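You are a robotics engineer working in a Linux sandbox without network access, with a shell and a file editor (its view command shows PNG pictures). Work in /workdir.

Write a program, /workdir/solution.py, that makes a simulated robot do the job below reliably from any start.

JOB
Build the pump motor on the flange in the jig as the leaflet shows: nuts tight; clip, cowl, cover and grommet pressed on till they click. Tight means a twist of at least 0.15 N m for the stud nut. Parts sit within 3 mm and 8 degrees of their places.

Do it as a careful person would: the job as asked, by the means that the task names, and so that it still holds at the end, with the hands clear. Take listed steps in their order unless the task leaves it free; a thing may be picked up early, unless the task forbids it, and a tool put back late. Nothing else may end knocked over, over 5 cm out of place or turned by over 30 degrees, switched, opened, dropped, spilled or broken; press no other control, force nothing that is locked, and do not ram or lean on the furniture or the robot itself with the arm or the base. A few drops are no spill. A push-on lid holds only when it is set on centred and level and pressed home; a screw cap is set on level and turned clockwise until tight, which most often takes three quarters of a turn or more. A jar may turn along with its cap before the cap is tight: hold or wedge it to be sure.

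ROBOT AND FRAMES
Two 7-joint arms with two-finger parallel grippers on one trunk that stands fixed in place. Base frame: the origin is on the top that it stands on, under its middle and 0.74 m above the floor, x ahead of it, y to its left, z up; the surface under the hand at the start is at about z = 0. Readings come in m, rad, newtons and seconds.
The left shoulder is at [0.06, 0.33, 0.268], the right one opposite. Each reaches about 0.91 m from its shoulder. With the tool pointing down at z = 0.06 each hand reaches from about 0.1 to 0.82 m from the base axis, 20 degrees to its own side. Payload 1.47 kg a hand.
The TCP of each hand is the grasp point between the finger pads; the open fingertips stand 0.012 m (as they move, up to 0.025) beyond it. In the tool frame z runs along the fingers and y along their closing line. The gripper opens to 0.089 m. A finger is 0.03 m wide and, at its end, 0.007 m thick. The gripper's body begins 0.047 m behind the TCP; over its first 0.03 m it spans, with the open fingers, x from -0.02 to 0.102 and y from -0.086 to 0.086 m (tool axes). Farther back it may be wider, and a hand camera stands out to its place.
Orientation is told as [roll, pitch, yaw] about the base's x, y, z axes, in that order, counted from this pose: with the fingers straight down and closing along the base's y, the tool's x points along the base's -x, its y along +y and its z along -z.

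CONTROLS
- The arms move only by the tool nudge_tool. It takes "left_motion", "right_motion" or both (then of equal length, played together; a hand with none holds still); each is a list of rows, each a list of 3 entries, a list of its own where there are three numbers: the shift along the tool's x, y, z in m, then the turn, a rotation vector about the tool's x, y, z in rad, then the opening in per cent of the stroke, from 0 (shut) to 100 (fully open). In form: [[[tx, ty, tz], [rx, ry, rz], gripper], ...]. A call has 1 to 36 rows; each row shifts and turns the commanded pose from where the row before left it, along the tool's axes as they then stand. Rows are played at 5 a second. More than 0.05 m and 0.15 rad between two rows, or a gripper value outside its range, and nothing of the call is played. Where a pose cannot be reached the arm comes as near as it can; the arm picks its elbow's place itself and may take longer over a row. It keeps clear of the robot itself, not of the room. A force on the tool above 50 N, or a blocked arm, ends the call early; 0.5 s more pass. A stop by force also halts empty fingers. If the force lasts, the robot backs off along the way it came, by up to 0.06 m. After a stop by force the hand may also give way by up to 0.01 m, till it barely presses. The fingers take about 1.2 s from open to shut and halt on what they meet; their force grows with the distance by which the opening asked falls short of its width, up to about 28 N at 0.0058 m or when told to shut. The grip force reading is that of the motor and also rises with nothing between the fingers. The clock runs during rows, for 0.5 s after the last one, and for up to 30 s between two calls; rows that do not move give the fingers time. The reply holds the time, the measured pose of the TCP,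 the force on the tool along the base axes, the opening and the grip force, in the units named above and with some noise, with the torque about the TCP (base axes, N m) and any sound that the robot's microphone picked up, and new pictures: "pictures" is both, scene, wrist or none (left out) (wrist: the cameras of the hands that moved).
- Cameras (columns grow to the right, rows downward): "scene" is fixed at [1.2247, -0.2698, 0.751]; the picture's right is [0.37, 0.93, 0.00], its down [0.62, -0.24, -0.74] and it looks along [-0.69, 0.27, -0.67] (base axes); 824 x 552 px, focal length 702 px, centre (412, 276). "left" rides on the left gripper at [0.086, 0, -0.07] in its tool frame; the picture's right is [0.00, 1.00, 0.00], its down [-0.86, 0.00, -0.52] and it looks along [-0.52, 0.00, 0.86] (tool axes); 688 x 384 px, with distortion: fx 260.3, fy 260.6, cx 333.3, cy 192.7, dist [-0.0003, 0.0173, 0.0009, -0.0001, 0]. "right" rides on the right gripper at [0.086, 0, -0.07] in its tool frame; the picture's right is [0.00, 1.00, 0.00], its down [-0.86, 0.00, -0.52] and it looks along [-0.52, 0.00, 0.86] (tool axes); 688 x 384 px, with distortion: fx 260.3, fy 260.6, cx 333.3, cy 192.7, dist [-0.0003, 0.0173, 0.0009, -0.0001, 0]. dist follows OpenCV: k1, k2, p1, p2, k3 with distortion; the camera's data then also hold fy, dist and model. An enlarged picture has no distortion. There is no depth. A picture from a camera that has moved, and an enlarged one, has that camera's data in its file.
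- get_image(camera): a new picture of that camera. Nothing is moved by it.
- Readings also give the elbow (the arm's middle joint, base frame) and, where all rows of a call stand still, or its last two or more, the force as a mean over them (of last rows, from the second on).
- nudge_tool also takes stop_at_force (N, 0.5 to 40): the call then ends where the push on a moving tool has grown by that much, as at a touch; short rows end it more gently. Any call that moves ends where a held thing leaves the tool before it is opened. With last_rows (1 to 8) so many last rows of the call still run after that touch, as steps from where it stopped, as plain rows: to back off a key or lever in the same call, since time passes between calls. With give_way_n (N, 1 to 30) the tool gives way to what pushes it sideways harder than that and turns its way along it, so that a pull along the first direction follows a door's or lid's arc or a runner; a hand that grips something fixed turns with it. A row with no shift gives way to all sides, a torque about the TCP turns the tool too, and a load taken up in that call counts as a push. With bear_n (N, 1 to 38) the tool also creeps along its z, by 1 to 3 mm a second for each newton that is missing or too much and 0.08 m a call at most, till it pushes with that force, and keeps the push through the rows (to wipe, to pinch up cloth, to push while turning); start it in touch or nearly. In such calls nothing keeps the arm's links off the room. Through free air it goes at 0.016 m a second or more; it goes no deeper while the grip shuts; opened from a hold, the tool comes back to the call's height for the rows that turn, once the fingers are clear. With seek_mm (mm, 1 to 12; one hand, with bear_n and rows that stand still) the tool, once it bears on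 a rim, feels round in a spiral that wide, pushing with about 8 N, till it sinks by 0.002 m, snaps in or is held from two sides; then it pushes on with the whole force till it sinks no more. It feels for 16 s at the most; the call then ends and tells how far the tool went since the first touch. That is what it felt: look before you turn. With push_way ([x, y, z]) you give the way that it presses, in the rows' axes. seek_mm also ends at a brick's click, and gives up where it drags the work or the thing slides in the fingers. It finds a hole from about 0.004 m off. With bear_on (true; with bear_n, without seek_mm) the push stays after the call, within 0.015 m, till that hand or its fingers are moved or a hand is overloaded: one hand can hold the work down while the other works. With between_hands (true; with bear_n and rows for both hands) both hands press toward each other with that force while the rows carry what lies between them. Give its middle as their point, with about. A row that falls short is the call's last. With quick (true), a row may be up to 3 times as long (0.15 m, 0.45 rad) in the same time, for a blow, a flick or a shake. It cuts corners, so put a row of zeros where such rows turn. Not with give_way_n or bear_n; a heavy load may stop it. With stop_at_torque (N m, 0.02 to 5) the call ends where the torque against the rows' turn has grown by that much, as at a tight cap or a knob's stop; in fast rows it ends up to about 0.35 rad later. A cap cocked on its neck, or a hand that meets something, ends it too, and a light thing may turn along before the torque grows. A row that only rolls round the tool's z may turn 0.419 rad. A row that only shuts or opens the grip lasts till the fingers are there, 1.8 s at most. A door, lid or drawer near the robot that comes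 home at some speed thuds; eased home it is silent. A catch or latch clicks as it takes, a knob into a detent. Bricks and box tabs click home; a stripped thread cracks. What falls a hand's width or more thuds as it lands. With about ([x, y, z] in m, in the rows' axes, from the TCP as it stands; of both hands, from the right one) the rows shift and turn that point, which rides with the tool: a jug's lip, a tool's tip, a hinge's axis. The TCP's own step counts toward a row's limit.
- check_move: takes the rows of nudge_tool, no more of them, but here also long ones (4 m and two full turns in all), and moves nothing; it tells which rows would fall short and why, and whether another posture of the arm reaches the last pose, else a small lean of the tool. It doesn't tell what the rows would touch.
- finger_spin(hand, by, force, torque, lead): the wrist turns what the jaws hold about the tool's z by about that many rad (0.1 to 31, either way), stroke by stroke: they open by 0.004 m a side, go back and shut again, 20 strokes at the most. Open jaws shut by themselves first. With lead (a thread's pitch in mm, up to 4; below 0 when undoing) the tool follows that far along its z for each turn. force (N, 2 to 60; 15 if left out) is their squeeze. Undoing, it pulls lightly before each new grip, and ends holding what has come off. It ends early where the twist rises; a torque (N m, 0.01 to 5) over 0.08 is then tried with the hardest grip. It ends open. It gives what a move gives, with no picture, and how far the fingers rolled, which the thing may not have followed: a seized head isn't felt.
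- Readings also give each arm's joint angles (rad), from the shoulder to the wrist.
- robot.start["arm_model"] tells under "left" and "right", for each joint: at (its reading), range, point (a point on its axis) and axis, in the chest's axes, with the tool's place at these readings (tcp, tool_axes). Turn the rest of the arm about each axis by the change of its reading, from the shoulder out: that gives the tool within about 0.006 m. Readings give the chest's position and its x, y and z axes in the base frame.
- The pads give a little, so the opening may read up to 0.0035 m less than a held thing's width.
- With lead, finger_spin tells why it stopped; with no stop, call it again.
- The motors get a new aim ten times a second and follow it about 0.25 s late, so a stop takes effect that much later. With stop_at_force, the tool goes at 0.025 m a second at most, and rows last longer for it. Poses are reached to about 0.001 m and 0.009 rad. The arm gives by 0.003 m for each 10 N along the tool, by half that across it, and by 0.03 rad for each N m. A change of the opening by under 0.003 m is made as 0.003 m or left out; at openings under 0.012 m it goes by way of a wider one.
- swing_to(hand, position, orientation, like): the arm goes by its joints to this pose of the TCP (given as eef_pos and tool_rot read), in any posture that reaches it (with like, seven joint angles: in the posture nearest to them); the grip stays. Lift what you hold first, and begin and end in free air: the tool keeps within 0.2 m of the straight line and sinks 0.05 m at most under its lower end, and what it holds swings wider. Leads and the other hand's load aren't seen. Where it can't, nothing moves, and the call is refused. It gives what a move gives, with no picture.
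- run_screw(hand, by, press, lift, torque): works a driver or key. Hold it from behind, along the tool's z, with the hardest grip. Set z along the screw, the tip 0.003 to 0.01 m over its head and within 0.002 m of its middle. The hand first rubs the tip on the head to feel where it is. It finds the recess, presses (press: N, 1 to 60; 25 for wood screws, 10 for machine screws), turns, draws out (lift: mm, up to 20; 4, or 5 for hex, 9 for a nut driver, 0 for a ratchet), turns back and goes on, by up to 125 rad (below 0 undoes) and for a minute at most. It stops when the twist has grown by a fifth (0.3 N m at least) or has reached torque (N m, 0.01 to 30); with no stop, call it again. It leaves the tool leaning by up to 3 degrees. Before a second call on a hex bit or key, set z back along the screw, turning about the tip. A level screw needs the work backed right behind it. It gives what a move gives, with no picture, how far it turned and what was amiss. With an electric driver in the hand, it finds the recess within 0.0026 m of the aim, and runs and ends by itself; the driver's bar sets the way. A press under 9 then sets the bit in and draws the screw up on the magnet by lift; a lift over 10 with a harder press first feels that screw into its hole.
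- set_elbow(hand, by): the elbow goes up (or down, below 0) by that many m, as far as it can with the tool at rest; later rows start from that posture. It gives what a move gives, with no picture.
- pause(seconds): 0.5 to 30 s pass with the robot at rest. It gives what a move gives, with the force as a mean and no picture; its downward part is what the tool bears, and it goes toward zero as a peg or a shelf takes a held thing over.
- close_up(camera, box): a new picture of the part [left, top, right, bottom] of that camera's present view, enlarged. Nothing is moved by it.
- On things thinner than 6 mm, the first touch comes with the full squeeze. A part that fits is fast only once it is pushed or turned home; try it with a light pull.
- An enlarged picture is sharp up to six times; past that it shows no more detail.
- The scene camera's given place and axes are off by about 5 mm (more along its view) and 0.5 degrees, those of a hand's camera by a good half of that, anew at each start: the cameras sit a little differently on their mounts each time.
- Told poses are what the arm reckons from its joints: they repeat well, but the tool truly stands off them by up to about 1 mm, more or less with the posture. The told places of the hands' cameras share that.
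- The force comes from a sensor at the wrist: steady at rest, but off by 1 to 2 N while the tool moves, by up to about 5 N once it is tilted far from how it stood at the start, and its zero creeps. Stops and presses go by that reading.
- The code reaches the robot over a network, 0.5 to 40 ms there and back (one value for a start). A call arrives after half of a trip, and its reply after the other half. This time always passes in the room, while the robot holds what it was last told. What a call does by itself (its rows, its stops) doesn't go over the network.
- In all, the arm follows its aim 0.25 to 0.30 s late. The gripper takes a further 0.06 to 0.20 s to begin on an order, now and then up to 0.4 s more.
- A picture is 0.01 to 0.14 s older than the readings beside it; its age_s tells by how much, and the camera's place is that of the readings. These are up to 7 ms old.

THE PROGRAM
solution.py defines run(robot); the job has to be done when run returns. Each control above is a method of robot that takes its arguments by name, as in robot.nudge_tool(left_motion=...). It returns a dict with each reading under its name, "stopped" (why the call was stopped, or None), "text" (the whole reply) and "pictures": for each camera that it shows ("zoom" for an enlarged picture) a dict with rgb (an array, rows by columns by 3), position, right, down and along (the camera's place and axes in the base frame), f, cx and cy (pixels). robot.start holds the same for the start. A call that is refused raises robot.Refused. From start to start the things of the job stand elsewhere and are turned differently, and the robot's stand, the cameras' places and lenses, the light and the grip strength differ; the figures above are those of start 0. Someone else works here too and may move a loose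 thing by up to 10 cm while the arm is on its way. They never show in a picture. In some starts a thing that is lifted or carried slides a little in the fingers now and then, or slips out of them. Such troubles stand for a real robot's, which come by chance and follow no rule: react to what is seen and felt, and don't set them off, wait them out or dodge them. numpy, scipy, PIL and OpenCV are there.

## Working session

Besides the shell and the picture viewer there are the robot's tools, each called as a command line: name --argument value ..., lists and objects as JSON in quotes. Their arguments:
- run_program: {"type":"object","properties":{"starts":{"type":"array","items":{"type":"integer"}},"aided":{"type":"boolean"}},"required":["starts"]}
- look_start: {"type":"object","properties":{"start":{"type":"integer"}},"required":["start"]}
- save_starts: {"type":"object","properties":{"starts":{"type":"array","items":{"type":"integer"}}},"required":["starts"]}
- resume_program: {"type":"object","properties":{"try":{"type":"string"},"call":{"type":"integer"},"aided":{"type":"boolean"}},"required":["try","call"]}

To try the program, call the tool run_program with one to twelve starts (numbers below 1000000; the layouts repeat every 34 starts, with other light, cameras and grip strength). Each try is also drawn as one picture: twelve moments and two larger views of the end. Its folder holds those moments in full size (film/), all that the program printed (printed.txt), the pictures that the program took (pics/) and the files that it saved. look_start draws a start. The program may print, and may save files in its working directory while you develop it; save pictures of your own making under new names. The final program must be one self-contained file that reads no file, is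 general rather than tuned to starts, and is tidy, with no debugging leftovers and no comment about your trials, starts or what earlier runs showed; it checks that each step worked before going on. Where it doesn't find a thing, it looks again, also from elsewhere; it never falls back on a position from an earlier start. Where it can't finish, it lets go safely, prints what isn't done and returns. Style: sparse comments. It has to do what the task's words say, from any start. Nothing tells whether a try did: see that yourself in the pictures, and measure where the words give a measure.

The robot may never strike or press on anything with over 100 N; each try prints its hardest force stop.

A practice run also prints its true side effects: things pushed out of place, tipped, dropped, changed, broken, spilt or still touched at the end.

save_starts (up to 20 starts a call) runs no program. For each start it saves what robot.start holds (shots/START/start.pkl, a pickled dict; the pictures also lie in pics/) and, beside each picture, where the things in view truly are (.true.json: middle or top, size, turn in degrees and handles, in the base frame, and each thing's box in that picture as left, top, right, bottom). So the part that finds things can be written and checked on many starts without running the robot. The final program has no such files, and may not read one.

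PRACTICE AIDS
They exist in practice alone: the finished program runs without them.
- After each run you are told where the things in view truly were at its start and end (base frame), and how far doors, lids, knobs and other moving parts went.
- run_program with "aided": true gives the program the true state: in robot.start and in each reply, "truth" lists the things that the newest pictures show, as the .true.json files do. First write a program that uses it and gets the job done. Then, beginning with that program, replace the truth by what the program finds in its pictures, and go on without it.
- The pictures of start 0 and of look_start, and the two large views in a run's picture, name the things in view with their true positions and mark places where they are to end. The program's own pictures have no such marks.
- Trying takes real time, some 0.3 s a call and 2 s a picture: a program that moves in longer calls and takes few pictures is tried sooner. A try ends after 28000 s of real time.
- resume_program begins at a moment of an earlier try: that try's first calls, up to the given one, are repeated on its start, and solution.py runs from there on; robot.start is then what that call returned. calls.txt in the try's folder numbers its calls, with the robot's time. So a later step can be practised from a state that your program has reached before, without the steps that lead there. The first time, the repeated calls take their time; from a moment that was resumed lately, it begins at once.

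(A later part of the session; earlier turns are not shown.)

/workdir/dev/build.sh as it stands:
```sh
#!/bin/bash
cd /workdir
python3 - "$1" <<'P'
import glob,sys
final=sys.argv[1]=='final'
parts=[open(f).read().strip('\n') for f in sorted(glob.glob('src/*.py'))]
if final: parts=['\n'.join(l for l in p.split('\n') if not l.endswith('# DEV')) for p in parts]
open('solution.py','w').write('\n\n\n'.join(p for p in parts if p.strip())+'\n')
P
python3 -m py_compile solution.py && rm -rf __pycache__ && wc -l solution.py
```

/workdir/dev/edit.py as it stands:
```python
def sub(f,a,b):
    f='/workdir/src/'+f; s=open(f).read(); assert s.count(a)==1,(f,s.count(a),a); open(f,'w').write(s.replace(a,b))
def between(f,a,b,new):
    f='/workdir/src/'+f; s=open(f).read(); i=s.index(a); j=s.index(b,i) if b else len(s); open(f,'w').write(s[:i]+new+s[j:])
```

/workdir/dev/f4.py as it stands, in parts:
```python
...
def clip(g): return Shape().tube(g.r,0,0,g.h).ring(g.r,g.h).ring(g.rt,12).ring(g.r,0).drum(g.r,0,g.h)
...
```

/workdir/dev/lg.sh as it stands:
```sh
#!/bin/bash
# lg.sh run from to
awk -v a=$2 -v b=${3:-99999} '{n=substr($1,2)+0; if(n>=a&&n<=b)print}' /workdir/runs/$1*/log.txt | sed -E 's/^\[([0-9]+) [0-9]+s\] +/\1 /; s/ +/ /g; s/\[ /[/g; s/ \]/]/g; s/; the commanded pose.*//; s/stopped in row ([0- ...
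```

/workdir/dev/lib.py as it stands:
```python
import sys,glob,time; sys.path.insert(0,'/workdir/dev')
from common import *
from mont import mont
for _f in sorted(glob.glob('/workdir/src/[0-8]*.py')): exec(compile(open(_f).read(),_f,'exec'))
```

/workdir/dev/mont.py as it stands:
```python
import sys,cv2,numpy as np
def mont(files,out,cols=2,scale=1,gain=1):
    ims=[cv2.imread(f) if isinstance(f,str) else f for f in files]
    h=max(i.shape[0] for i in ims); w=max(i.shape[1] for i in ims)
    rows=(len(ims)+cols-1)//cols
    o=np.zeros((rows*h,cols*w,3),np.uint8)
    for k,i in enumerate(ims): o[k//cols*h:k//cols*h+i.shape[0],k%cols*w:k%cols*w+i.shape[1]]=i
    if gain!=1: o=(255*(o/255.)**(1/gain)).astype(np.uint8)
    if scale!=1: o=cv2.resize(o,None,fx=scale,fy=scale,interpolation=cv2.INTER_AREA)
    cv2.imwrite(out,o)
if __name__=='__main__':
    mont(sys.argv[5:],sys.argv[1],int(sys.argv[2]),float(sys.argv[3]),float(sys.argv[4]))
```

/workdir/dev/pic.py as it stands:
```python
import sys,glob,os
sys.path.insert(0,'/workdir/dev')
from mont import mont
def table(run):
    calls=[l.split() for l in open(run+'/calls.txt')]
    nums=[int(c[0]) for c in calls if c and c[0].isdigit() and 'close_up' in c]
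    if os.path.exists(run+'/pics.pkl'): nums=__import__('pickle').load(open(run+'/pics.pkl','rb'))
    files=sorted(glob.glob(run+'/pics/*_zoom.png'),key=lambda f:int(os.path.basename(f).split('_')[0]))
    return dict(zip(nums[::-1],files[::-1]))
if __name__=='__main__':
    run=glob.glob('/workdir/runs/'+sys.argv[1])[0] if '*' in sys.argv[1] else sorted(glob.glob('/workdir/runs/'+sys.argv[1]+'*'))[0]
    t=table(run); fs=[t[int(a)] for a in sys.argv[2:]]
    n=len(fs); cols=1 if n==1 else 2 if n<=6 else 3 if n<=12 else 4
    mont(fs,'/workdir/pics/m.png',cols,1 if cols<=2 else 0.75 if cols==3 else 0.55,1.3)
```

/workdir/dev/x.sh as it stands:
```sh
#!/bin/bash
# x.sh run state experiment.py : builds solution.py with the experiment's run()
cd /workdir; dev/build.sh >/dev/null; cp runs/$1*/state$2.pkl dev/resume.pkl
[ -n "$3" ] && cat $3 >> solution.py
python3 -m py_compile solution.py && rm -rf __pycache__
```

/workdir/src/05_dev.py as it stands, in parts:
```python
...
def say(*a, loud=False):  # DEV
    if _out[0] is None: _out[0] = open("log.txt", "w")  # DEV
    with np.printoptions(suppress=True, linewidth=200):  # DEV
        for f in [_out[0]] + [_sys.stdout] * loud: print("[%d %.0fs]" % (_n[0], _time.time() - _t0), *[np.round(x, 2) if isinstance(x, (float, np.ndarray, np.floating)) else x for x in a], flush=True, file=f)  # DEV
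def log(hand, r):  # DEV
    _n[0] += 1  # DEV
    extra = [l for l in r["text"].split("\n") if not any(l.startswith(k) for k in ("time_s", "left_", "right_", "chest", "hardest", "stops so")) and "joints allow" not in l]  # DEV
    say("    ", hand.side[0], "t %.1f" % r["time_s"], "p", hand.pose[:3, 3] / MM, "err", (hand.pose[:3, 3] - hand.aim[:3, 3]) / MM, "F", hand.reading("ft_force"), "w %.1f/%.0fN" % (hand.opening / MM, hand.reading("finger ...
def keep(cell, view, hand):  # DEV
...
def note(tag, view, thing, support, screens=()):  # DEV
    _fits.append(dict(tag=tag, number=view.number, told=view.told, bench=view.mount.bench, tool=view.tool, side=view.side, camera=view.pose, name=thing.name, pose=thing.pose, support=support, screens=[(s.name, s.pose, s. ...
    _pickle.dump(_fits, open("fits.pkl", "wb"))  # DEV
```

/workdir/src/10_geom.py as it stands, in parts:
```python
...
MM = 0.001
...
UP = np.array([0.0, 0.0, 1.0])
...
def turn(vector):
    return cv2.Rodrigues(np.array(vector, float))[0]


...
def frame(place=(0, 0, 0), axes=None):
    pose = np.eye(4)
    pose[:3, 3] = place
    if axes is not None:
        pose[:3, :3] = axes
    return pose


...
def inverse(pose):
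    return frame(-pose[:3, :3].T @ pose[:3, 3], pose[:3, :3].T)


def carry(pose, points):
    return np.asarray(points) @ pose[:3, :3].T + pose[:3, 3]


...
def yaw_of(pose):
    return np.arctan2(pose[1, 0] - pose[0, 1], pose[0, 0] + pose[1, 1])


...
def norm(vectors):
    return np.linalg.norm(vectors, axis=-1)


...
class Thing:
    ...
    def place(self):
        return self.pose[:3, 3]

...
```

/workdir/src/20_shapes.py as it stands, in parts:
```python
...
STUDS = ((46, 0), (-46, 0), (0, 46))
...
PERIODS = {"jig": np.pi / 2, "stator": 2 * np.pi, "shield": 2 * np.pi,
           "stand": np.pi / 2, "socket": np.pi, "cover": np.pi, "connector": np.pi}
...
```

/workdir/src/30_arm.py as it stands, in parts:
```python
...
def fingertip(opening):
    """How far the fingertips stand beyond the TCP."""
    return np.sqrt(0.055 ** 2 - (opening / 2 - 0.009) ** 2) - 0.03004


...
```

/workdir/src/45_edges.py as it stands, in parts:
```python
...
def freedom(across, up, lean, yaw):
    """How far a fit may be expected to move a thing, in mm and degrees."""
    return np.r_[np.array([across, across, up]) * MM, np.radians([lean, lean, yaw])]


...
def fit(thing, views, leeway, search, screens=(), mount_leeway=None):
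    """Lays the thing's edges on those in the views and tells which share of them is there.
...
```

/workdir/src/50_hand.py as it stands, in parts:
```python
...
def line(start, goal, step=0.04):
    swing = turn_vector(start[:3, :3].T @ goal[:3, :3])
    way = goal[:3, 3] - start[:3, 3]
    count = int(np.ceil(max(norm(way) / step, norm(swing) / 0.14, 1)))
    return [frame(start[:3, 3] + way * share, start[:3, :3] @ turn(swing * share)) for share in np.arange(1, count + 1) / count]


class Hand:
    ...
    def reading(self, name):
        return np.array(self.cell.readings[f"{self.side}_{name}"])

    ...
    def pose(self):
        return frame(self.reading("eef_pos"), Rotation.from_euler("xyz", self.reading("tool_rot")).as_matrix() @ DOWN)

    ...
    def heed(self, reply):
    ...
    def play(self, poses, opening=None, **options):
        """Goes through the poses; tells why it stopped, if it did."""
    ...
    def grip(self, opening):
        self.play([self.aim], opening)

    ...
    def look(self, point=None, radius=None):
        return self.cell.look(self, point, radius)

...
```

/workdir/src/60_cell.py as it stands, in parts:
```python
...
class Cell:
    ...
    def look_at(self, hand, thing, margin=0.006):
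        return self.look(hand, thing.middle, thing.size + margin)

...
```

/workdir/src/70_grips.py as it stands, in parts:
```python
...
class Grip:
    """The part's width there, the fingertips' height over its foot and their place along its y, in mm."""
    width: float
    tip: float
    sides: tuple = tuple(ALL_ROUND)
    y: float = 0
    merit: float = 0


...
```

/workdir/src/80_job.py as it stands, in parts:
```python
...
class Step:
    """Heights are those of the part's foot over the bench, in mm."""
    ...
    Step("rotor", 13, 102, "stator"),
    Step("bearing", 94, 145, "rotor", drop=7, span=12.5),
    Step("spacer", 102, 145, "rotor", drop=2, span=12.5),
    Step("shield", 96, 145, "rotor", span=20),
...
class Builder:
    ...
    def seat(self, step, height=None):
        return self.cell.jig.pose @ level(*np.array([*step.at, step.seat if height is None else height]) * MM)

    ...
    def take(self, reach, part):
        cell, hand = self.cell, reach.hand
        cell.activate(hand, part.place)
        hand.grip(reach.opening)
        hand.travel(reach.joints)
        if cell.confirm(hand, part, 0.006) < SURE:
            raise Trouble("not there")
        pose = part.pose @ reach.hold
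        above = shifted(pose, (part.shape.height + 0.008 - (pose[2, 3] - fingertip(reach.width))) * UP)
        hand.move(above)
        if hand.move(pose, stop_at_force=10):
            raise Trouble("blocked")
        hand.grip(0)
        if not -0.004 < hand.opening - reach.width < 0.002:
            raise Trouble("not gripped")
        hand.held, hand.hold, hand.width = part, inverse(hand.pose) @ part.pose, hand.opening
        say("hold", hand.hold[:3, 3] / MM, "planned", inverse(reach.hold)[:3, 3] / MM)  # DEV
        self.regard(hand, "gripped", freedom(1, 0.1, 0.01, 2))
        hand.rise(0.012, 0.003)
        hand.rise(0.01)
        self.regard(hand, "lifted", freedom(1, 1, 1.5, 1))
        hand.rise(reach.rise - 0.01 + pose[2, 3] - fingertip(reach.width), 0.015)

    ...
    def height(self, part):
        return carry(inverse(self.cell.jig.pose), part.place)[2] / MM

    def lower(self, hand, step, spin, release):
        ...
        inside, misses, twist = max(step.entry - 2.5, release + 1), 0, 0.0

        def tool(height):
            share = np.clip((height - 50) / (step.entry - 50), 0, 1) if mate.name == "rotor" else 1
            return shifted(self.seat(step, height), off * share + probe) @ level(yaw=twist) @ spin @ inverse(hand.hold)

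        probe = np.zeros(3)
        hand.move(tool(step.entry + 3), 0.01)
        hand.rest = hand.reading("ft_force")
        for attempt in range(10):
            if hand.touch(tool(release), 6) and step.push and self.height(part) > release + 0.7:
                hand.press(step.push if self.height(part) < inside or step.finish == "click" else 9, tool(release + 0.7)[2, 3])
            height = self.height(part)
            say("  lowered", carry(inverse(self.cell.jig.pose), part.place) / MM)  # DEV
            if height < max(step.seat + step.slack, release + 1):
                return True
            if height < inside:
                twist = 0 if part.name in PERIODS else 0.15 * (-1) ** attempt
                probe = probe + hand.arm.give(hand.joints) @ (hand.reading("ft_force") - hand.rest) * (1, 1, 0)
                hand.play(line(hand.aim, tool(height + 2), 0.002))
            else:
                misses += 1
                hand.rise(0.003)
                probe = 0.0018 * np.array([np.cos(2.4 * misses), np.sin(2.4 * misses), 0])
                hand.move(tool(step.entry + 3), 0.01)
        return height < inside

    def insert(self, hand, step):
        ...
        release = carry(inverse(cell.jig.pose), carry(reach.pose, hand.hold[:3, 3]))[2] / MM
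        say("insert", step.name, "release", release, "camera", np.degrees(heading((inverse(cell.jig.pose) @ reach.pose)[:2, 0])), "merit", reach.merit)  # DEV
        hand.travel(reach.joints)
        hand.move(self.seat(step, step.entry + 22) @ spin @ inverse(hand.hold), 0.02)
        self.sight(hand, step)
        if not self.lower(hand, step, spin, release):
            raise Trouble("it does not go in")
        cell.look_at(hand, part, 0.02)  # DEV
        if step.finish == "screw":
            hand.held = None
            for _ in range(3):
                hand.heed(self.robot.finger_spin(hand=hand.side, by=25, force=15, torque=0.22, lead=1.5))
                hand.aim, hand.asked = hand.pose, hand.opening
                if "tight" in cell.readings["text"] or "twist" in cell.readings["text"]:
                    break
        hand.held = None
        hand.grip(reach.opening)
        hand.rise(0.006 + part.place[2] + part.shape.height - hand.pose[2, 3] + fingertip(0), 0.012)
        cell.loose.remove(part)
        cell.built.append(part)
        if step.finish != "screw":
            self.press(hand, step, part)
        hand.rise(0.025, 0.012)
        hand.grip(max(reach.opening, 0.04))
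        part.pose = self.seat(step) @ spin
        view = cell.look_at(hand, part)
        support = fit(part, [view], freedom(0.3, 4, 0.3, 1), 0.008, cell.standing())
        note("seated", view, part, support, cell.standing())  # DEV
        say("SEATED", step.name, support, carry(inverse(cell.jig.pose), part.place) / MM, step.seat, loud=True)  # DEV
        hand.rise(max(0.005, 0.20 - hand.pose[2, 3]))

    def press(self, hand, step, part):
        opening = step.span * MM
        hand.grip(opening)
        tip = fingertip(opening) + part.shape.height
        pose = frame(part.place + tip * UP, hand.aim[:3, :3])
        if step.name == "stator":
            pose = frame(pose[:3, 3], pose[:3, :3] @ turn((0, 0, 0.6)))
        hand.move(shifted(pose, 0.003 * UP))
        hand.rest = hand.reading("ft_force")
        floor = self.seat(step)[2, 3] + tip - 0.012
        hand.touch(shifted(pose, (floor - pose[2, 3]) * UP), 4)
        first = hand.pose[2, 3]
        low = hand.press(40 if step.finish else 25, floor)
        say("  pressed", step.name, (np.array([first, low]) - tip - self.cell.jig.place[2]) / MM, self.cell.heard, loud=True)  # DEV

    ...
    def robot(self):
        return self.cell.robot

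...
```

```bash
cd /workdir && cat dev/ov.py | head -50; W=200 dev/lg.sh 019 258 270; python3 dev/ov.py 019 262 264 && cp pics/m.png pics/m2.png && python3 dev/pic.py 019 327
```

```text
import sys; sys.path.insert(0,'/workdir/dev')
from lib import *
from pic import table
def rundir(r): return sorted(glob.glob('/workdir/runs/'+r+'*'))[0]
def notes(r):
    run=rundir(r); t=table(run); ns=pickle.load(open(run+'/fits.pkl','rb'))
    for n in ns: n['file']=t[n['number']][:-4]; n['run']=r
    return ns
def rebuild(n):
    p=loadpic(n['file']); m=Mount(p); v=View(p,m); m.pose=inverse(v.told)@n['camera']; m.bench=n.get('bench',m.bench)
    sc=[]
    for name,pose,tubes,boxes in n['screens']:
        s=Shape(); s.tubes,s.boxes=tubes,boxes; sc.append(Thing(name,pose,SHAPES.get(name,s)))
    v.screens=sc
    return v,Thing(n['name'],n['pose'])
def overlay(v,th,text='',K=1):
    im=cv2.resize((255*(v.rgb[:,:,::-1]/255.)**.7).astype(np.uint8),None,fx=K,fy=K,interpolation=cv2.INTER_CUBIC)
    pts,px,nn=shown_edges(v,th,[])
    if len(px):
        off,st=nearest_edges(v,px,nn,2); noise=np.hypot(.35,.04*MM*v.scale(th.middle))
        for q,o,s in zip(px,off,st):
            c=(0,255,0) if abs(o)<2.2*noise and s>.012 else (0,255,255) if abs(o)<2.2*noise and s>0 else (255,0,255)
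            cv2.circle(im,tuple(int(x) for x in np.round(((q+.5)*K-.5)*16)),18,c,-1,cv2.LINE_AA,4)
    cv2.putText(im,text,(5,18),0,.6,(0,0,255),2); return im
if __name__=='__main__':
    ns=notes(sys.argv[1]); out=[]
    for a in sys.argv[2:]:
        for n in ns:
            if str(n['number'])==a or a==n['tag']+':'+n['name'] or a==n['tag'] or a==str(n['number'])+n['tag']:
                v,th=rebuild(n); out.append(overlay(v,th,'%d %s %s %.2f'%(n['number'],n['tag'],n['name'],n['support'])))
    k=len(out); cols=1 if k==1 else 2 if k<=6 else 3 if k<=12 else 4
    mont(out,'/workdir/pics/m.png',cols,1 if cols<=2 else .75 if cols==3 else .55)
258 r t 261.1 p [474.1 -222. 201.7] err [0.11 0.02 0.72] F [0. -0.1 -1.2] w 53.9/28N T [0.04 0.01 0.]
259 r t 265.0 p [388.7 -105.4 241.9] err [-0.15 -0.11 -0.13] F [-0.2 0. -1.1] w 53.9/27N T [0.02 -0.02 0.]
260 r t 265.9 p [389.2 -105.6 192.4] err [0.34 -0.32 0.34] F [-0.3 0.1 -0.7] w 53.9/28N T [0. -0.04 0.]
261 r t 266.7 p [388.6 -105.9 202.1] err [-0.26 -0.62 0.05] F [-0.1 -0.1 -1.1] w 53.9/27N T [0.04 0. 0.01]
262 jig 0.8 [0.28 0.03 -0.12] -0.05
263 mate rotor 0.0 [0.2 -0.1 12.82 0.64 -0.48 144.82] -0.0
264 held shield [0.68 0.66 0.19 0.26 0.2] [0.48 0. -0.22] [-0.19 -0.24 -0.03]
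265 r t 267.8 p [389.7 -106.2 182.5] err [0.35 0.46 -0.2] F [-0.2 0.2 -0.8] w 53.9/28N T [-0.01 -0.03 0.]
266 r t 272.3 p [390.4 -105.5 151.8] err [1.1 0.76 21.1] F [-0.4 -0.2 0.4] w 53.9/27N T [0. -0.04 -0.01] TOUCH20
267 r t 273.0 p [389.8 -105.5 151.7] err [0.73 1.01 3.93] F [2.8 0.7 4.2] w 53.9/27N T [0.03 -0.11 -0.05]
268 r t 273.8 p [390. -105.4 151.5] err [0.94 1.77 7.08] F [-1. -0.5 11.8] w 53.9/28N T [0.03 -0.1 -0.18]
269 r t 274.5 p [390. -105.5 151.5] err [1.7 2.24 8.66] F [0.6 -0.1 13.] w 53.9/28N T [0.04 -0.05 -0.17]
270 r t 275.5 p [389.3 -105.7 151.6] err [-0.7 -0.2 0.1] F [1.6 0.8 0.8] w 53.9/27N T [0.09 -0.02 -0.11]
270 lowered [-0.09 0.14 116.9]
```

View /workdir/pics/m2.png

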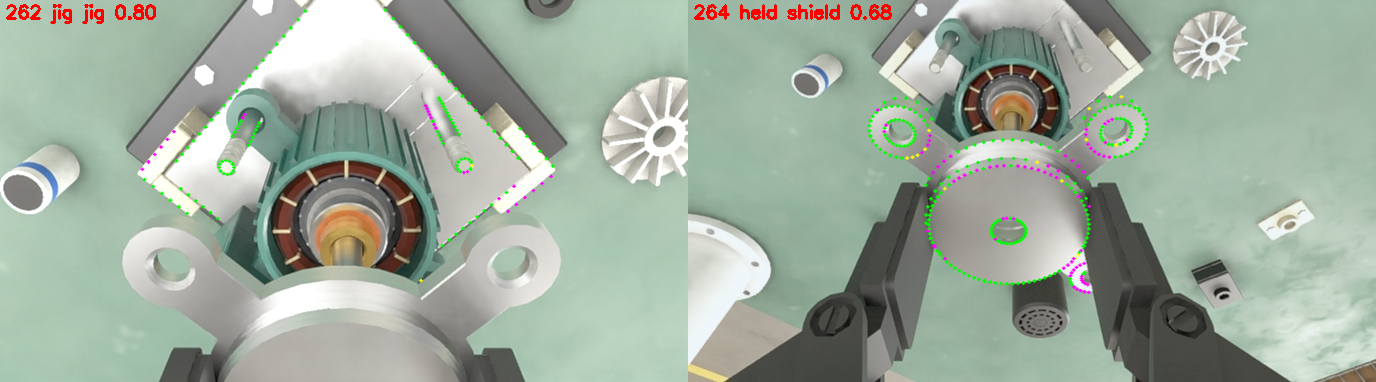

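View /workdir/pics/m.png

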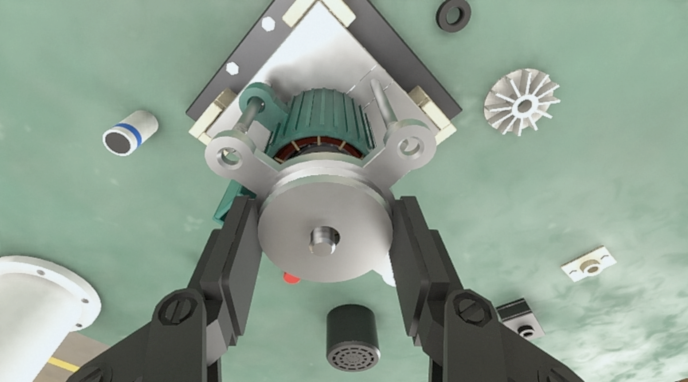

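```bash
cd /workdir && cat dev/edit.py && python3 - <<'E'
import sys; sys.path.insert(0,'dev')
from edit import *
between('src/50_hand.py','    def press(self, force, floor):','    def look(self, point=None','''    @property
    def load(self):
        return np.r_[self.reading("ft_force"), self.reading("wrist_torque")]

    def press(self, force, floor):
        """Pushes straight down ever harder, giving way to all sides, till it bears the force or has sunk to the floor."""
        give, stalled = self.arm.give(self.joints), 0
        for _ in range(20):
            push, twist = (self.load - self.rest)[:3], (self.load - self.rest)[5]
            stalled += push[2] > force - 1.5
            easy = norm(push[:2]) < 1 + 0.1 * force and abs(twist) < 0.04
            if stalled > (0 if easy else 3) or self.pose[2, 3] < floor:
                break
            way = give @ (push - min(max(push[2], 0) + 7, force) * UP)
            way[2] = max(way[2], floor - self.pose[2, 3] - 0.004)
            self.play([frame(self.aim[:3, 3] + way, turn(np.clip(0.08 * twist, -0.02, 0.02) * UP) @ self.aim[:3, :3])])
        lowest = self.pose[2, 3]
        self.play(line(self.aim, frame(self.pose[:3, 3], self.aim[:3, :3]), 0.008))
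        return lowest

''')
E
sed -i 's/hand.rest = hand.reading("ft_force")/hand.rest = hand.load/; s/(hand.reading("ft_force") - hand.rest)/(hand.load - hand.rest)[:3]/' src/80_job.py
sed -i 's|"F", hand.reading("ft_force"), "w|"a", np.degrees(turn_vector(hand.pose[:3, :3] @ hand.aim[:3, :3].T)).round(1), "F", hand.reading("ft_force"), "w|' src/05_dev.py
python3 - <<'E'
import sys; sys.path.insert(0,'/workdir/dev')
from edit import *
sub('src/70_grips.py','''    merit: float = 0
''','''    merit: float = 0
''')
sub('src/80_job.py','''        hand.grip(0)
        if not''','''        hand.grip(0.017 if part.name == "seal" else 0)
        if not''')
sub('src/80_job.py','Step("bearing", 94, 145, "rotor", drop=7','Step("bearing", 96, 145, "rotor", drop=5')
sub('src/80_job.py','Step("spacer", 102,','Step("spacer", 104,')
between('src/80_job.py','            if height < inside:\n                twist','            else:\n                misses','''            if height < inside:
                twist = 0 if part.name in PERIODS else 0.15 * (-1) ** attempt
                if part.name in PERIODS:
                    twist = yaw_of(inverse(self.seat(step) @ spin) @ part.pose) + 0.02 * (attempt % 3 - 1)
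                hand.play(line(hand.aim, tool(height + 2), 0.002))
''')
between('src/80_job.py','        if step.finish == "screw":\n            hand.held','        hand.held = None\n        hand.grip(reach.opening)','''        if step.finish == "screw":
            hand.held = None
            hand.grip(0.0325)
            self.gauge(hand, part)
            first = step.at == STUDS[0]
            for by in (12.57, 12.57, None) if first else (31, 31, 31):
                by = by or (self.height(part) - 108.5) * 2 * np.pi
                if by > 0.3:
                    stopped = hand.heed(self.robot.finger_spin(hand=hand.side, by=by, force=15, torque=0.25, lead=1.0))
                    hand.aim, hand.asked = hand.pose, hand.opening
                    self.gauge(hand, part)
                    if stopped:
                        break
''')
sub('src/80_job.py','    def press(self, hand, step, part):','''    def gauge(self, hand, part):
        view = self.cell.look_at(hand, part, 0.01)
        trials = [Thing(part.name, frame(part.place - slide * MM * UP)) for slide in (0, 2, 4, 6)]
        scores = [fit(trial, [view], freedom(0.5, 2, 0.1, 0.01), 0.002, []) for trial in trials]
        part.pose = trials[int(np.argmax(scores))].pose
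        note("gauge", view, part, max(scores))  # DEV
        say("  gauge", np.round(scores, 2), carry(inverse(self.cell.jig.pose), part.place) / MM, "tips", (hand.pose[2, 3] - fingertip(0.022) - self.cell.jig.place[2]) / MM, loud=True)  # DEV

    def press(self, hand, step, part):''')
E
dev/x.sh 019 05
```

```text
def sub(f,a,b):
    f='/workdir/src/'+f; s=open(f).read(); assert s.count(a)==1,(f,s.count(a),a); open(f,'w').write(s.replace(a,b))
def between(f,a,b,new):
    f='/workdir/src/'+f; s=open(f).read(); i=s.index(a); j=s.index(b,i) if b else len(s); open(f,'w').write(s[:i]+new+s[j:])Traceback (most recent call last):
  File "<stdin>", line 3, in <module>
  File "/workdir/dev/edit.py", line 4, in between
    f='/workdir/src/'+f; s=open(f).read(); i=s.index(a); j=s.index(b,i) if b else len(s); open(f,'w').write(s[:i]+new+s[j:])
                           ~~~~^^^
FileNotFoundError: [Errno 2] No such file or directory: '/workdir/src/src/50_hand.py'
Traceback (most recent call last):
  File "<stdin>", line 3, in <module>
  File "/workdir/dev/edit.py", line 2, in sub
    f='/workdir/src/'+f; s=open(f).read(); assert s.count(a)==1,(f,s.count(a),a); open(f,'w').write(s.replace(a,b))
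                           ~~~~^^^
FileNotFoundError: [Errno 2] No such file or directory: '/workdir/src/src/70_grips.py'
```

resume_program --try "019_start4" --call 245 --aided true

```text
start 4: the program crashed; ended at 276 s after 36 calls; force stops 0; side effects: mo shield is still touched; picture: runs/020_start4/film.png
truly, at the start (base frame, m): motor bearing middle [0.271, -0.199, 0.004], turned -172.0 degrees; motor stator middle [0.219, -0.003, 0.03], turned -16.0 degrees; motor rotor middle [0.241, 0.141, 0.066], turned -146.0 degrees; motor bearing middle [0.131, 0.092, 0.004], turned 66.0 degrees; bearing spacer middle [0.162, 0.138, 0.004], turned -8.0 degrees; rear shield middle [0.466, -0.231, 0.01], turned 135.0 degrees; dust seal middle [0.475, -0.041, 0.004], turned 44.0 degrees; motor fan middle [0.536, -0.101, 0.006], turned 68.0 degrees; motor capacitor middle [0.292, -0.137, 0.019], turned -6.0 degrees; connector block middle [0.341, 0.173, 0.018], turned 87.0 degrees; stud nut middle [0.409, 0.008, 0.007], turned -32.0 degrees; stud nut middle [0.511, 0.022, 0.007], turned -118.0 degrees; stud nut middle [0.362, 0.019, 0.007], turned -130.0 degrees; fan clip middle [0.353, -0.29, 0.006], turned -121.0 degrees; motor cowl middle [0.418, -0.379, 0.023], turned 73.0 degrees; box cover middle [0.614, -0.366, 0.013], turned -56.0 degrees
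truly, at the end (base frame, m): motor stator middle [0.376, -0.12, 0.072], turned -45.0 degrees; motor rotor middle [0.39, -0.107, 0.078], turned 169.0 degrees; motor bearing middle [0.39, -0.107, 0.141], turned -174.0 degrees; bearing spacer middle [0.389, -0.106, 0.149], turned -52.0 degrees; rear shield middle [0.399, -0.098, 0.158], turned -45.0 degrees; dust seal middle [0.475, -0.041, 0.004], turned 44.0 degrees; motor fan middle [0.536, -0.101, 0.006], turned 68.0 degrees; motor capacitor middle [0.247, -0.116, 0.019], turned 0.0 degrees; connector block middle [0.341, 0.173, 0.018], turned 87.0 degrees; stud nut middle [0.409, 0.008, 0.007], turned -32.0 degrees; stud nut middle [0.511, 0.022, 0.007], turned -118.0 degrees; stud nut middle [0.362, 0.019, 0.007], turned -130.0 degrees; fan clip middle [0.353, -0.29, 0.006], turned -121.0 degrees; motor cowl middle [0.418, -0.379, 0.023], turned 73.0 degrees; box cover middle [0.614, -0.366, 0.013], turned -56.0 degrees; cable grommet middle [0.26, -0.285, 0.008], turned -42.0 degrees
[258 69s] TROUBLE the shield slipped out of the right hand
Traceback (most recent call last):
  File "solution.py", line 1707, in run
    builder.do(step)
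    ~~~~~~~~~~^^^^^^
  File "solution.py", line 1670, in do
    self.insert(reach.hand, step)
    ~~~~~~~~~~~^^^^^^^^^^^^^^^^^^
  File "solution.py", line 1618, in insert
    if not self.lower(hand, step, spin, release):
           ~~~~~~~~~~^^^^^^^^^^^^^^^^^^^^^^^^^^^
  File "solution.py", line 1590, in lower
    hand.rest = hand.load
                ^^^^^^^^^
AttributeError: 'Hand' object has no attribute 'load'
```

```bash
cd /workdir && W=250 dev/lg.sh 020 250 266; python3 dev/pic.py 020 256 261 262
```

```text
250 r t 245.9 p [474.6 -221.7 50.4] err [0.78 -0.01 0.54] a [-0.2 0.1 -0.] F [-0.2 0.2 0.1] w 66.7/0N T [-0.01 -0.04 0.01]
251 r t 247.1 p [473.4 -221.5 33.8] err [-0.42 0.19 -0.81] a [0.3 -0. -0.1] F [-0.1 0.2 0.2] w 66.7/0N T [0. -0.02 0.01]
252 r t 249.0 p [473. -221.8 34.6] err [-0.82 -0.11 -0.01] a [0.3 -0.1 -0.1] F [-1.1 -0.1 0.8] w 53.9/27N T [-0.01 0.01 0.]
252 hold [0.06 -0.75 34.65] planned [0. 0. 34.66]
253 gripped shield [0.79] [-0.07 1.22 -0.04] [-0. -0. -0.55]
254 r t 250.4 p [472.7 -221.7 46.2] err [-1.12 -0.01 -0.41] a [0.3 -0.2 -0.2] F [-0.5 0.5 -1.2] w 53.9/28N T [-0.04 -0.06 0.]
255 r t 251.1 p [472.9 -221.9 56.6] err [-0.92 -0.21 -0.01] a [0.3 -0.2 -0.2] F [0.2 0.2 -0.5] w 53.9/27N T [-0.01 0.04 0.]
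256 lifted shield [0.76 0.76 0.22 0.24 0.19] [0.21 -0.11 -0.67] [0. -0.16 -0.05]
257 r t 252.4 p [473.2 -221.6 90.3] err [-0.62 0.09 -0.27] a [0.3 -0.2 -0.2] F [0. 0.4 -1.] w 53.9/27N T [-0.04 0. 0.]
257 insert shield release 96.0 camera 134.29 merit 6.6
258 r t 254.0 p [474.1 -221.7 198.2] err [1.09 0.04 -1.68] a [0.1 -0.6 0.] F [-0.3 0.2 0.9] w 28.4/1N T [0. -0.01 -0.02] stopped (right hand): the held thing left the tool
258 TROUBLE the shield slipped out of the right hand
259 r t 255.6 p [474.1 -221.6 197.9] err [0. 0.1 -0.3] a [0. 0. 0.] F [-0.2 0.1 0.3] w 49.9/0N T [0.01 -0.03 0.]
260 r t 256.3 p [473.7 -221.9 219.5] err [-0.4 -0.2 -0.8] a [0. 0. 0.] F [0. -0.4 0.] w 49.9/0N T [0.08 0.01 -0.01]
261 try shield 0.96
262 confirm shield [0.69 0.69] [480.7 -216.99 0.1] moved [-1.02 -0.85 0.1]
262 take shield right 7.0 0.03
263 r t 259.1 p [474.2 -221.7 219.7] err [0.1 0. -0.6] a [0. 0. 0.] F [-0.1 -0.1 0.2] w 66.1/0N T [0.03 -0.01 0.]
264 r t 260.3 p [480.6 -216.9 65.9] err [-0.1 0.09 -0.06] a [0.1 0. -0.] F [-0.4 0.4 -0.3] w 66.1/0N T [-0.03 -0.07 0.01]
265 confirm shield [0.74 0.75] [480.22 -217.36 0.08] moved [-0.48 -0.37 -0.02]
266 r t 261.2 p [480. -217.6 50.6] err [-0.22 -0.24 0.74] a [0.2 -0.2 -0.2] F [-0.3 -0.2 0.] w 66.1/0N T [0.06 -0.05 0.]
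```

```bash
cd /workdir && sed -i "s|f='/workdir/src/'+f;|f='/workdir/src/'+f.split('/')[-1];|" dev/edit.py && python3 - <<'E'
import sys; sys.path.insert(0,'dev')
from edit import *
between('src/50_hand.py','    def press(self, force, floor):','    def look(self, point=None','''    @property
    def load(self):
        return np.r_[self.reading("ft_force"), self.reading("wrist_torque")]

    def press(self, force, floor):
        """Pushes straight down ever harder, giving way to all sides, till it bears the force or has sunk to the floor."""
        give, stalled = self.arm.give(self.joints), 0
        for _ in range(20):
            push, twist = (self.load - self.rest)[:3], (self.load - self.rest)[5]
            stalled += push[2] > force - 1.5
            easy = norm(push[:2]) < 1 + 0.1 * force and abs(twist) < 0.04
            if stalled > (0 if easy else 3) or self.pose[2, 3] < floor:
                break
            way = give @ (push - min(max(push[2], 0) + 7, force) * UP)
            way[2] = max(way[2], floor - self.pose[2, 3] - 0.004)
            self.play([frame(self.aim[:3, 3] + way, turn(np.clip(0.08 * twist, -0.02, 0.02) * UP) @ self.aim[:3, :3])])
        lowest = self.pose[2, 3]
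        self.play(line(self.aim, frame(self.pose[:3, 3], self.aim[:3, :3]), 0.008))
        return lowest

''')
sub('src/80_job.py','''        hand.grip(0)
        if not''','''        hand.grip(0.017 if part.name == "seal" else 0)
        if not''')
sub('src/80_job.py','Step("bearing", 94, 145, "rotor", drop=7','Step("bearing", 96, 145, "rotor", drop=5')
sub('src/80_job.py','Step("spacer", 102,','Step("spacer", 104,')
between('src/80_job.py','            if height < inside:\n                twist','            else:\n                misses','''            if height < inside:
                twist = 0 if part.name in PERIODS else 0.15 * (-1) ** attempt
                if part.name in PERIODS:
                    twist = yaw_of(inverse(self.seat(step) @ spin) @ part.pose) + 0.02 * (attempt % 3 - 1)
                hand.play(line(hand.aim, tool(height + 2), 0.002))
''')
between('src/80_job.py','        if step.finish == "screw":\n            hand.held','        hand.held = None\n        hand.grip(reach.opening)','''        if step.finish == "screw":
            hand.held = None
            hand.grip(0.0325)
            self.gauge(hand, part)
            first = step.at == STUDS[0]
            for by in (12.57, 12.57, None) if first else (31, 31, 31):
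                by = by or (self.height(part) - 108.5) * 2 * np.pi
                if by > 0.3:
                    stopped = hand.heed(self.robot.finger_spin(hand=hand.side, by=by, force=15, torque=0.25, lead=1.0))
                    hand.aim, hand.asked = hand.pose, hand.opening
                    self.gauge(hand, part)
                    if stopped:
                        break
''')
sub('src/80_job.py','    def press(self, hand, step, part):','''    def gauge(self, hand, part):
        view = self.cell.look_at(hand, part, 0.01)
        trials = [Thing(part.name, frame(part.place - slide * MM * UP)) for slide in (0, 2, 4, 6)]
        scores = [fit(trial, [view], freedom(0.5, 2, 0.1, 0.01), 0.002, []) for trial in trials]
        part.pose = trials[int(np.argmax(scores))].pose
        note("gauge", view, part, max(scores))  # DEV
        say("  gauge", np.round(scores, 2), carry(inverse(self.cell.jig.pose), part.place) / MM, "tips", (hand.pose[2, 3] - fingertip(0.022) - self.cell.jig.place[2]) / MM, loud=True)  # DEV

    def press(self, hand, step, part):''')
E
dev/x.sh 019 03 && echo ok
```

```text
ok
```

resume_program --try "019_start4" --call 174 --aided true

```text
start 4: the program crashed; ended at 277 s after 128 calls; force stops 0; side effects: none; picture: runs/021_start4/film.png
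truly, at the start (base frame, m): motor bearing middle [0.271, -0.199, 0.004], turned -172.0 degrees; motor stator middle [0.219, -0.003, 0.03], turned -16.0 degrees; motor rotor middle [0.241, 0.141, 0.066], turned -146.0 degrees; motor bearing middle [0.131, 0.092, 0.004], turned 66.0 degrees; bearing spacer middle [0.162, 0.138, 0.004], turned -8.0 degrees; rear shield middle [0.466, -0.231, 0.01], turned 135.0 degrees; dust seal middle [0.475, -0.041, 0.004], turned 44.0 degrees; motor fan middle [0.536, -0.101, 0.006], turned 68.0 degrees; motor capacitor middle [0.292, -0.137, 0.019], turned -6.0 degrees; connector block middle [0.341, 0.173, 0.018], turned 87.0 degrees; stud nut middle [0.409, 0.008, 0.007], turned -32.0 degrees; stud nut middle [0.511, 0.022, 0.007], turned -118.0 degrees; stud nut middle [0.362, 0.019, 0.007], turned -130.0 degrees; fan clip middle [0.353, -0.29, 0.006], turned -121.0 degrees; motor cowl middle [0.418, -0.379, 0.023], turned 73.0 degrees; box cover middle [0.614, -0.366, 0.013], turned -56.0 degrees
truly, at the end (base frame, m): motor stator middle [0.376, -0.12, 0.072], turned -45.0 degrees; motor rotor middle [0.39, -0.107, 0.078], turned 169.0 degrees; motor bearing middle [0.361, 0.166, 0.013], turned 175.0 degrees; bearing spacer middle [0.162, 0.138, 0.004], turned -8.0 degrees; rear shield middle [0.466, -0.231, 0.01], turned 135.0 degrees; dust seal middle [0.475, -0.041, 0.004], turned 44.0 degrees; motor fan middle [0.536, -0.101, 0.006], turned 68.0 degrees; motor capacitor middle [0.247, -0.116, 0.019], turned 0.0 degrees; connector block middle [0.338, 0.173, 0.018], turned 83.0 degrees; stud nut middle [0.409, 0.008, 0.007], turned -32.0 degrees; stud nut middle [0.511, 0.022, 0.007], turned -118.0 degrees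; stud nut middle [0.362, 0.019, 0.007], turned -130.0 degrees; fan clip middle [0.353, -0.29, 0.006], turned -121.0 degrees; motor cowl middle [0.418, -0.379, 0.023], turned 73.0 degrees; box cover middle [0.614, -0.366, 0.013], turned -56.0 degrees; cable grommet middle [0.26, -0.285, 0.008], turned -42.0 degrees
[189 13s] TROUBLE the bearing slipped out of the right hand
Traceback (most recent call last):
  File "solution.py", line 1728, in run
    builder.do(step)
    ~~~~~~~~~~^^^^^^
  File "solution.py", line 1687, in do
    part, reach = next((part, reach) for part in parts if (reach := self.plan(step, part)))
                  ~~~~^^^^^^^^^^^^^^^^^^^^^^^^^^^^^^^^^^^^^^^^^^^^^^^^^^^^^^^^^^^^^^^^^^^^^
StopIteration
```

```bash
cd /workdir && W=230 dev/lg.sh 021 183 193; grep -n "" runs/021_start4/calls.txt | sed -n '186,191p'; grep -n "slipped\|left the tool" runs/0*/log.txt | cut -c1-170 | grep -v TROUBLE
```

```text
183 r t 186.4 p [132.1 92.1 28.1] err [0.77 0.02 0.3] a [-0.1 0.1 -0.2] F [-0.3 0. 0.5] w 26.1/28N T [-0.01 -0.03 0.]
183 hold [0.71 0.03 28.12] planned [0. 0. 27.81]
184 gripped bearing [0.84] [-0.03 0.01 -0.04] [-0. -0. 0.]
185 r t 188.6 p [131.3 92.6 39.7] err [-0.03 0.52 -0.1] a [-0.1 0. -0.2] F [0. 0.5 0.1] w 26.1/27N T [-0.05 0. 0.]
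186 r t 189.3 p [131.5 91.8 49.6] err [0.17 -0.28 -0.2] a [-0.1 0.1 -0.2] F [-0.4 0.4 -0.3] w 26.1/28N T [-0.05 -0.06 0.]
187 lifted bearing [0.88 0.83 0.26 0.15 0.14] [0.42 0.28 -0.34] [0.07 0.05 0.]
188 r t 190.4 p [131.5 91.6 72.] err [0.17 -0.48 0.22] a [-0.1 0. -0.2] F [-0.2 0.2 0.2] w 26.1/28N T [-0.01 -0.03 0.]
188 insert bearing release 101.0 camera 104.83 merit 4.4
189 r t 192.9 p [379.8 -83.4 236.7] err [-9.36 23.14 -12.65] a [0.5 -0. 9.] F [0. 0.5 1.] w 0.0/21N T [-0.07 -0.01 0.01] heard: thud, thud stopped (right hand): the held thing left the tool
189 TROUBLE the bearing slipped out of the right hand
190 r t 194.4 p [378.5 -82.4 235.4] err [-1.3 1. -1.3] a [-0.1 0.1 0.8] F [0. 0. 0.1] w 49.9/0N T [0.02 0.01 0.01]
191 r t 195.2 p [378.7 -82.6 245.] err [-1.1 0.8 -1.7] a [-0. -0.1 0.8] F [-0.4 0.4 0.2] w 49.9/0N T [-0.04 -0.06 0.]
192 try bearing 0.53
193 confirm bearing [0.01 0.] [249.07 -597.04 -0.11] moved [8.77 6.61 -0.11]
193 try bearing 0.5
186:186 189.3 s nudge_tool
187:187 189.3 s close_up
188:188 190.4 s nudge_tool
189:189 192.9 s swing_to
190:190 194.4 s nudge_tool
191:191 195.2 s nudge_tool
runs/009_start4/log.txt:141:[117 111s]      l t 110.2 p [241.7 140.2 189.7] err [  -0.     -0.31 -111.19] F [ 0.   0.6 -0.4] w 0.0 q [-0.    2.12] stopped in row 5 (left 
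runs/017_start4/log.txt:37:[135 70s]      l t 126.0 p [ 389.7 -102.4  124.1] err [-0.1  1.8  0.4] F [-0.2  1.2  1.5] w 55.1/0N T [-0.07 -0.02  0.02] q [0.09 1.14] stopped
runs/019_start4/log.txt:187:[338 317s]      r t 340.4 p [ 390.4 -104.9  141.6] err [0.  0.3 1.3] F [ 0.  -0.2  2.7] w 20.0/0N T [0.01 0.06 0.01] q [ 0.   -0.98] stopped i
runs/020_start4/log.txt:17:[258 69s]      r t 254.0 p [ 474.1 -221.7  198.2] err [ 1.09  0.04 -1.68] a [ 0.1 -0.6  0. ] F [-0.3  0.2  0.9] w 28.4/1N T [ 0.   -0.01 -0.02]
runs/021_start4/log.txt:19:[189 13s]      r t 192.9 p [379.8 -83.4 236.7] err [ -9.36  23.14 -12.65] a [ 0.5 -0.   9. ] F [0.  0.5 1. ] w 0.0/21N T [-0.07 -0.01  0.01] q 
```

```bash
cd /workdir && sed -i 's/, step.seat, loud=True)/, step.seat)/; s/self.cell.heard, loud=True)/self.cell.heard)/; s| / MM, loud=True)  # DEV| / MM)  # DEV|' src/80_job.py && dev/build.sh && grep -c "loud=True" solution.py
```

```text
1728 solution.py
2
```

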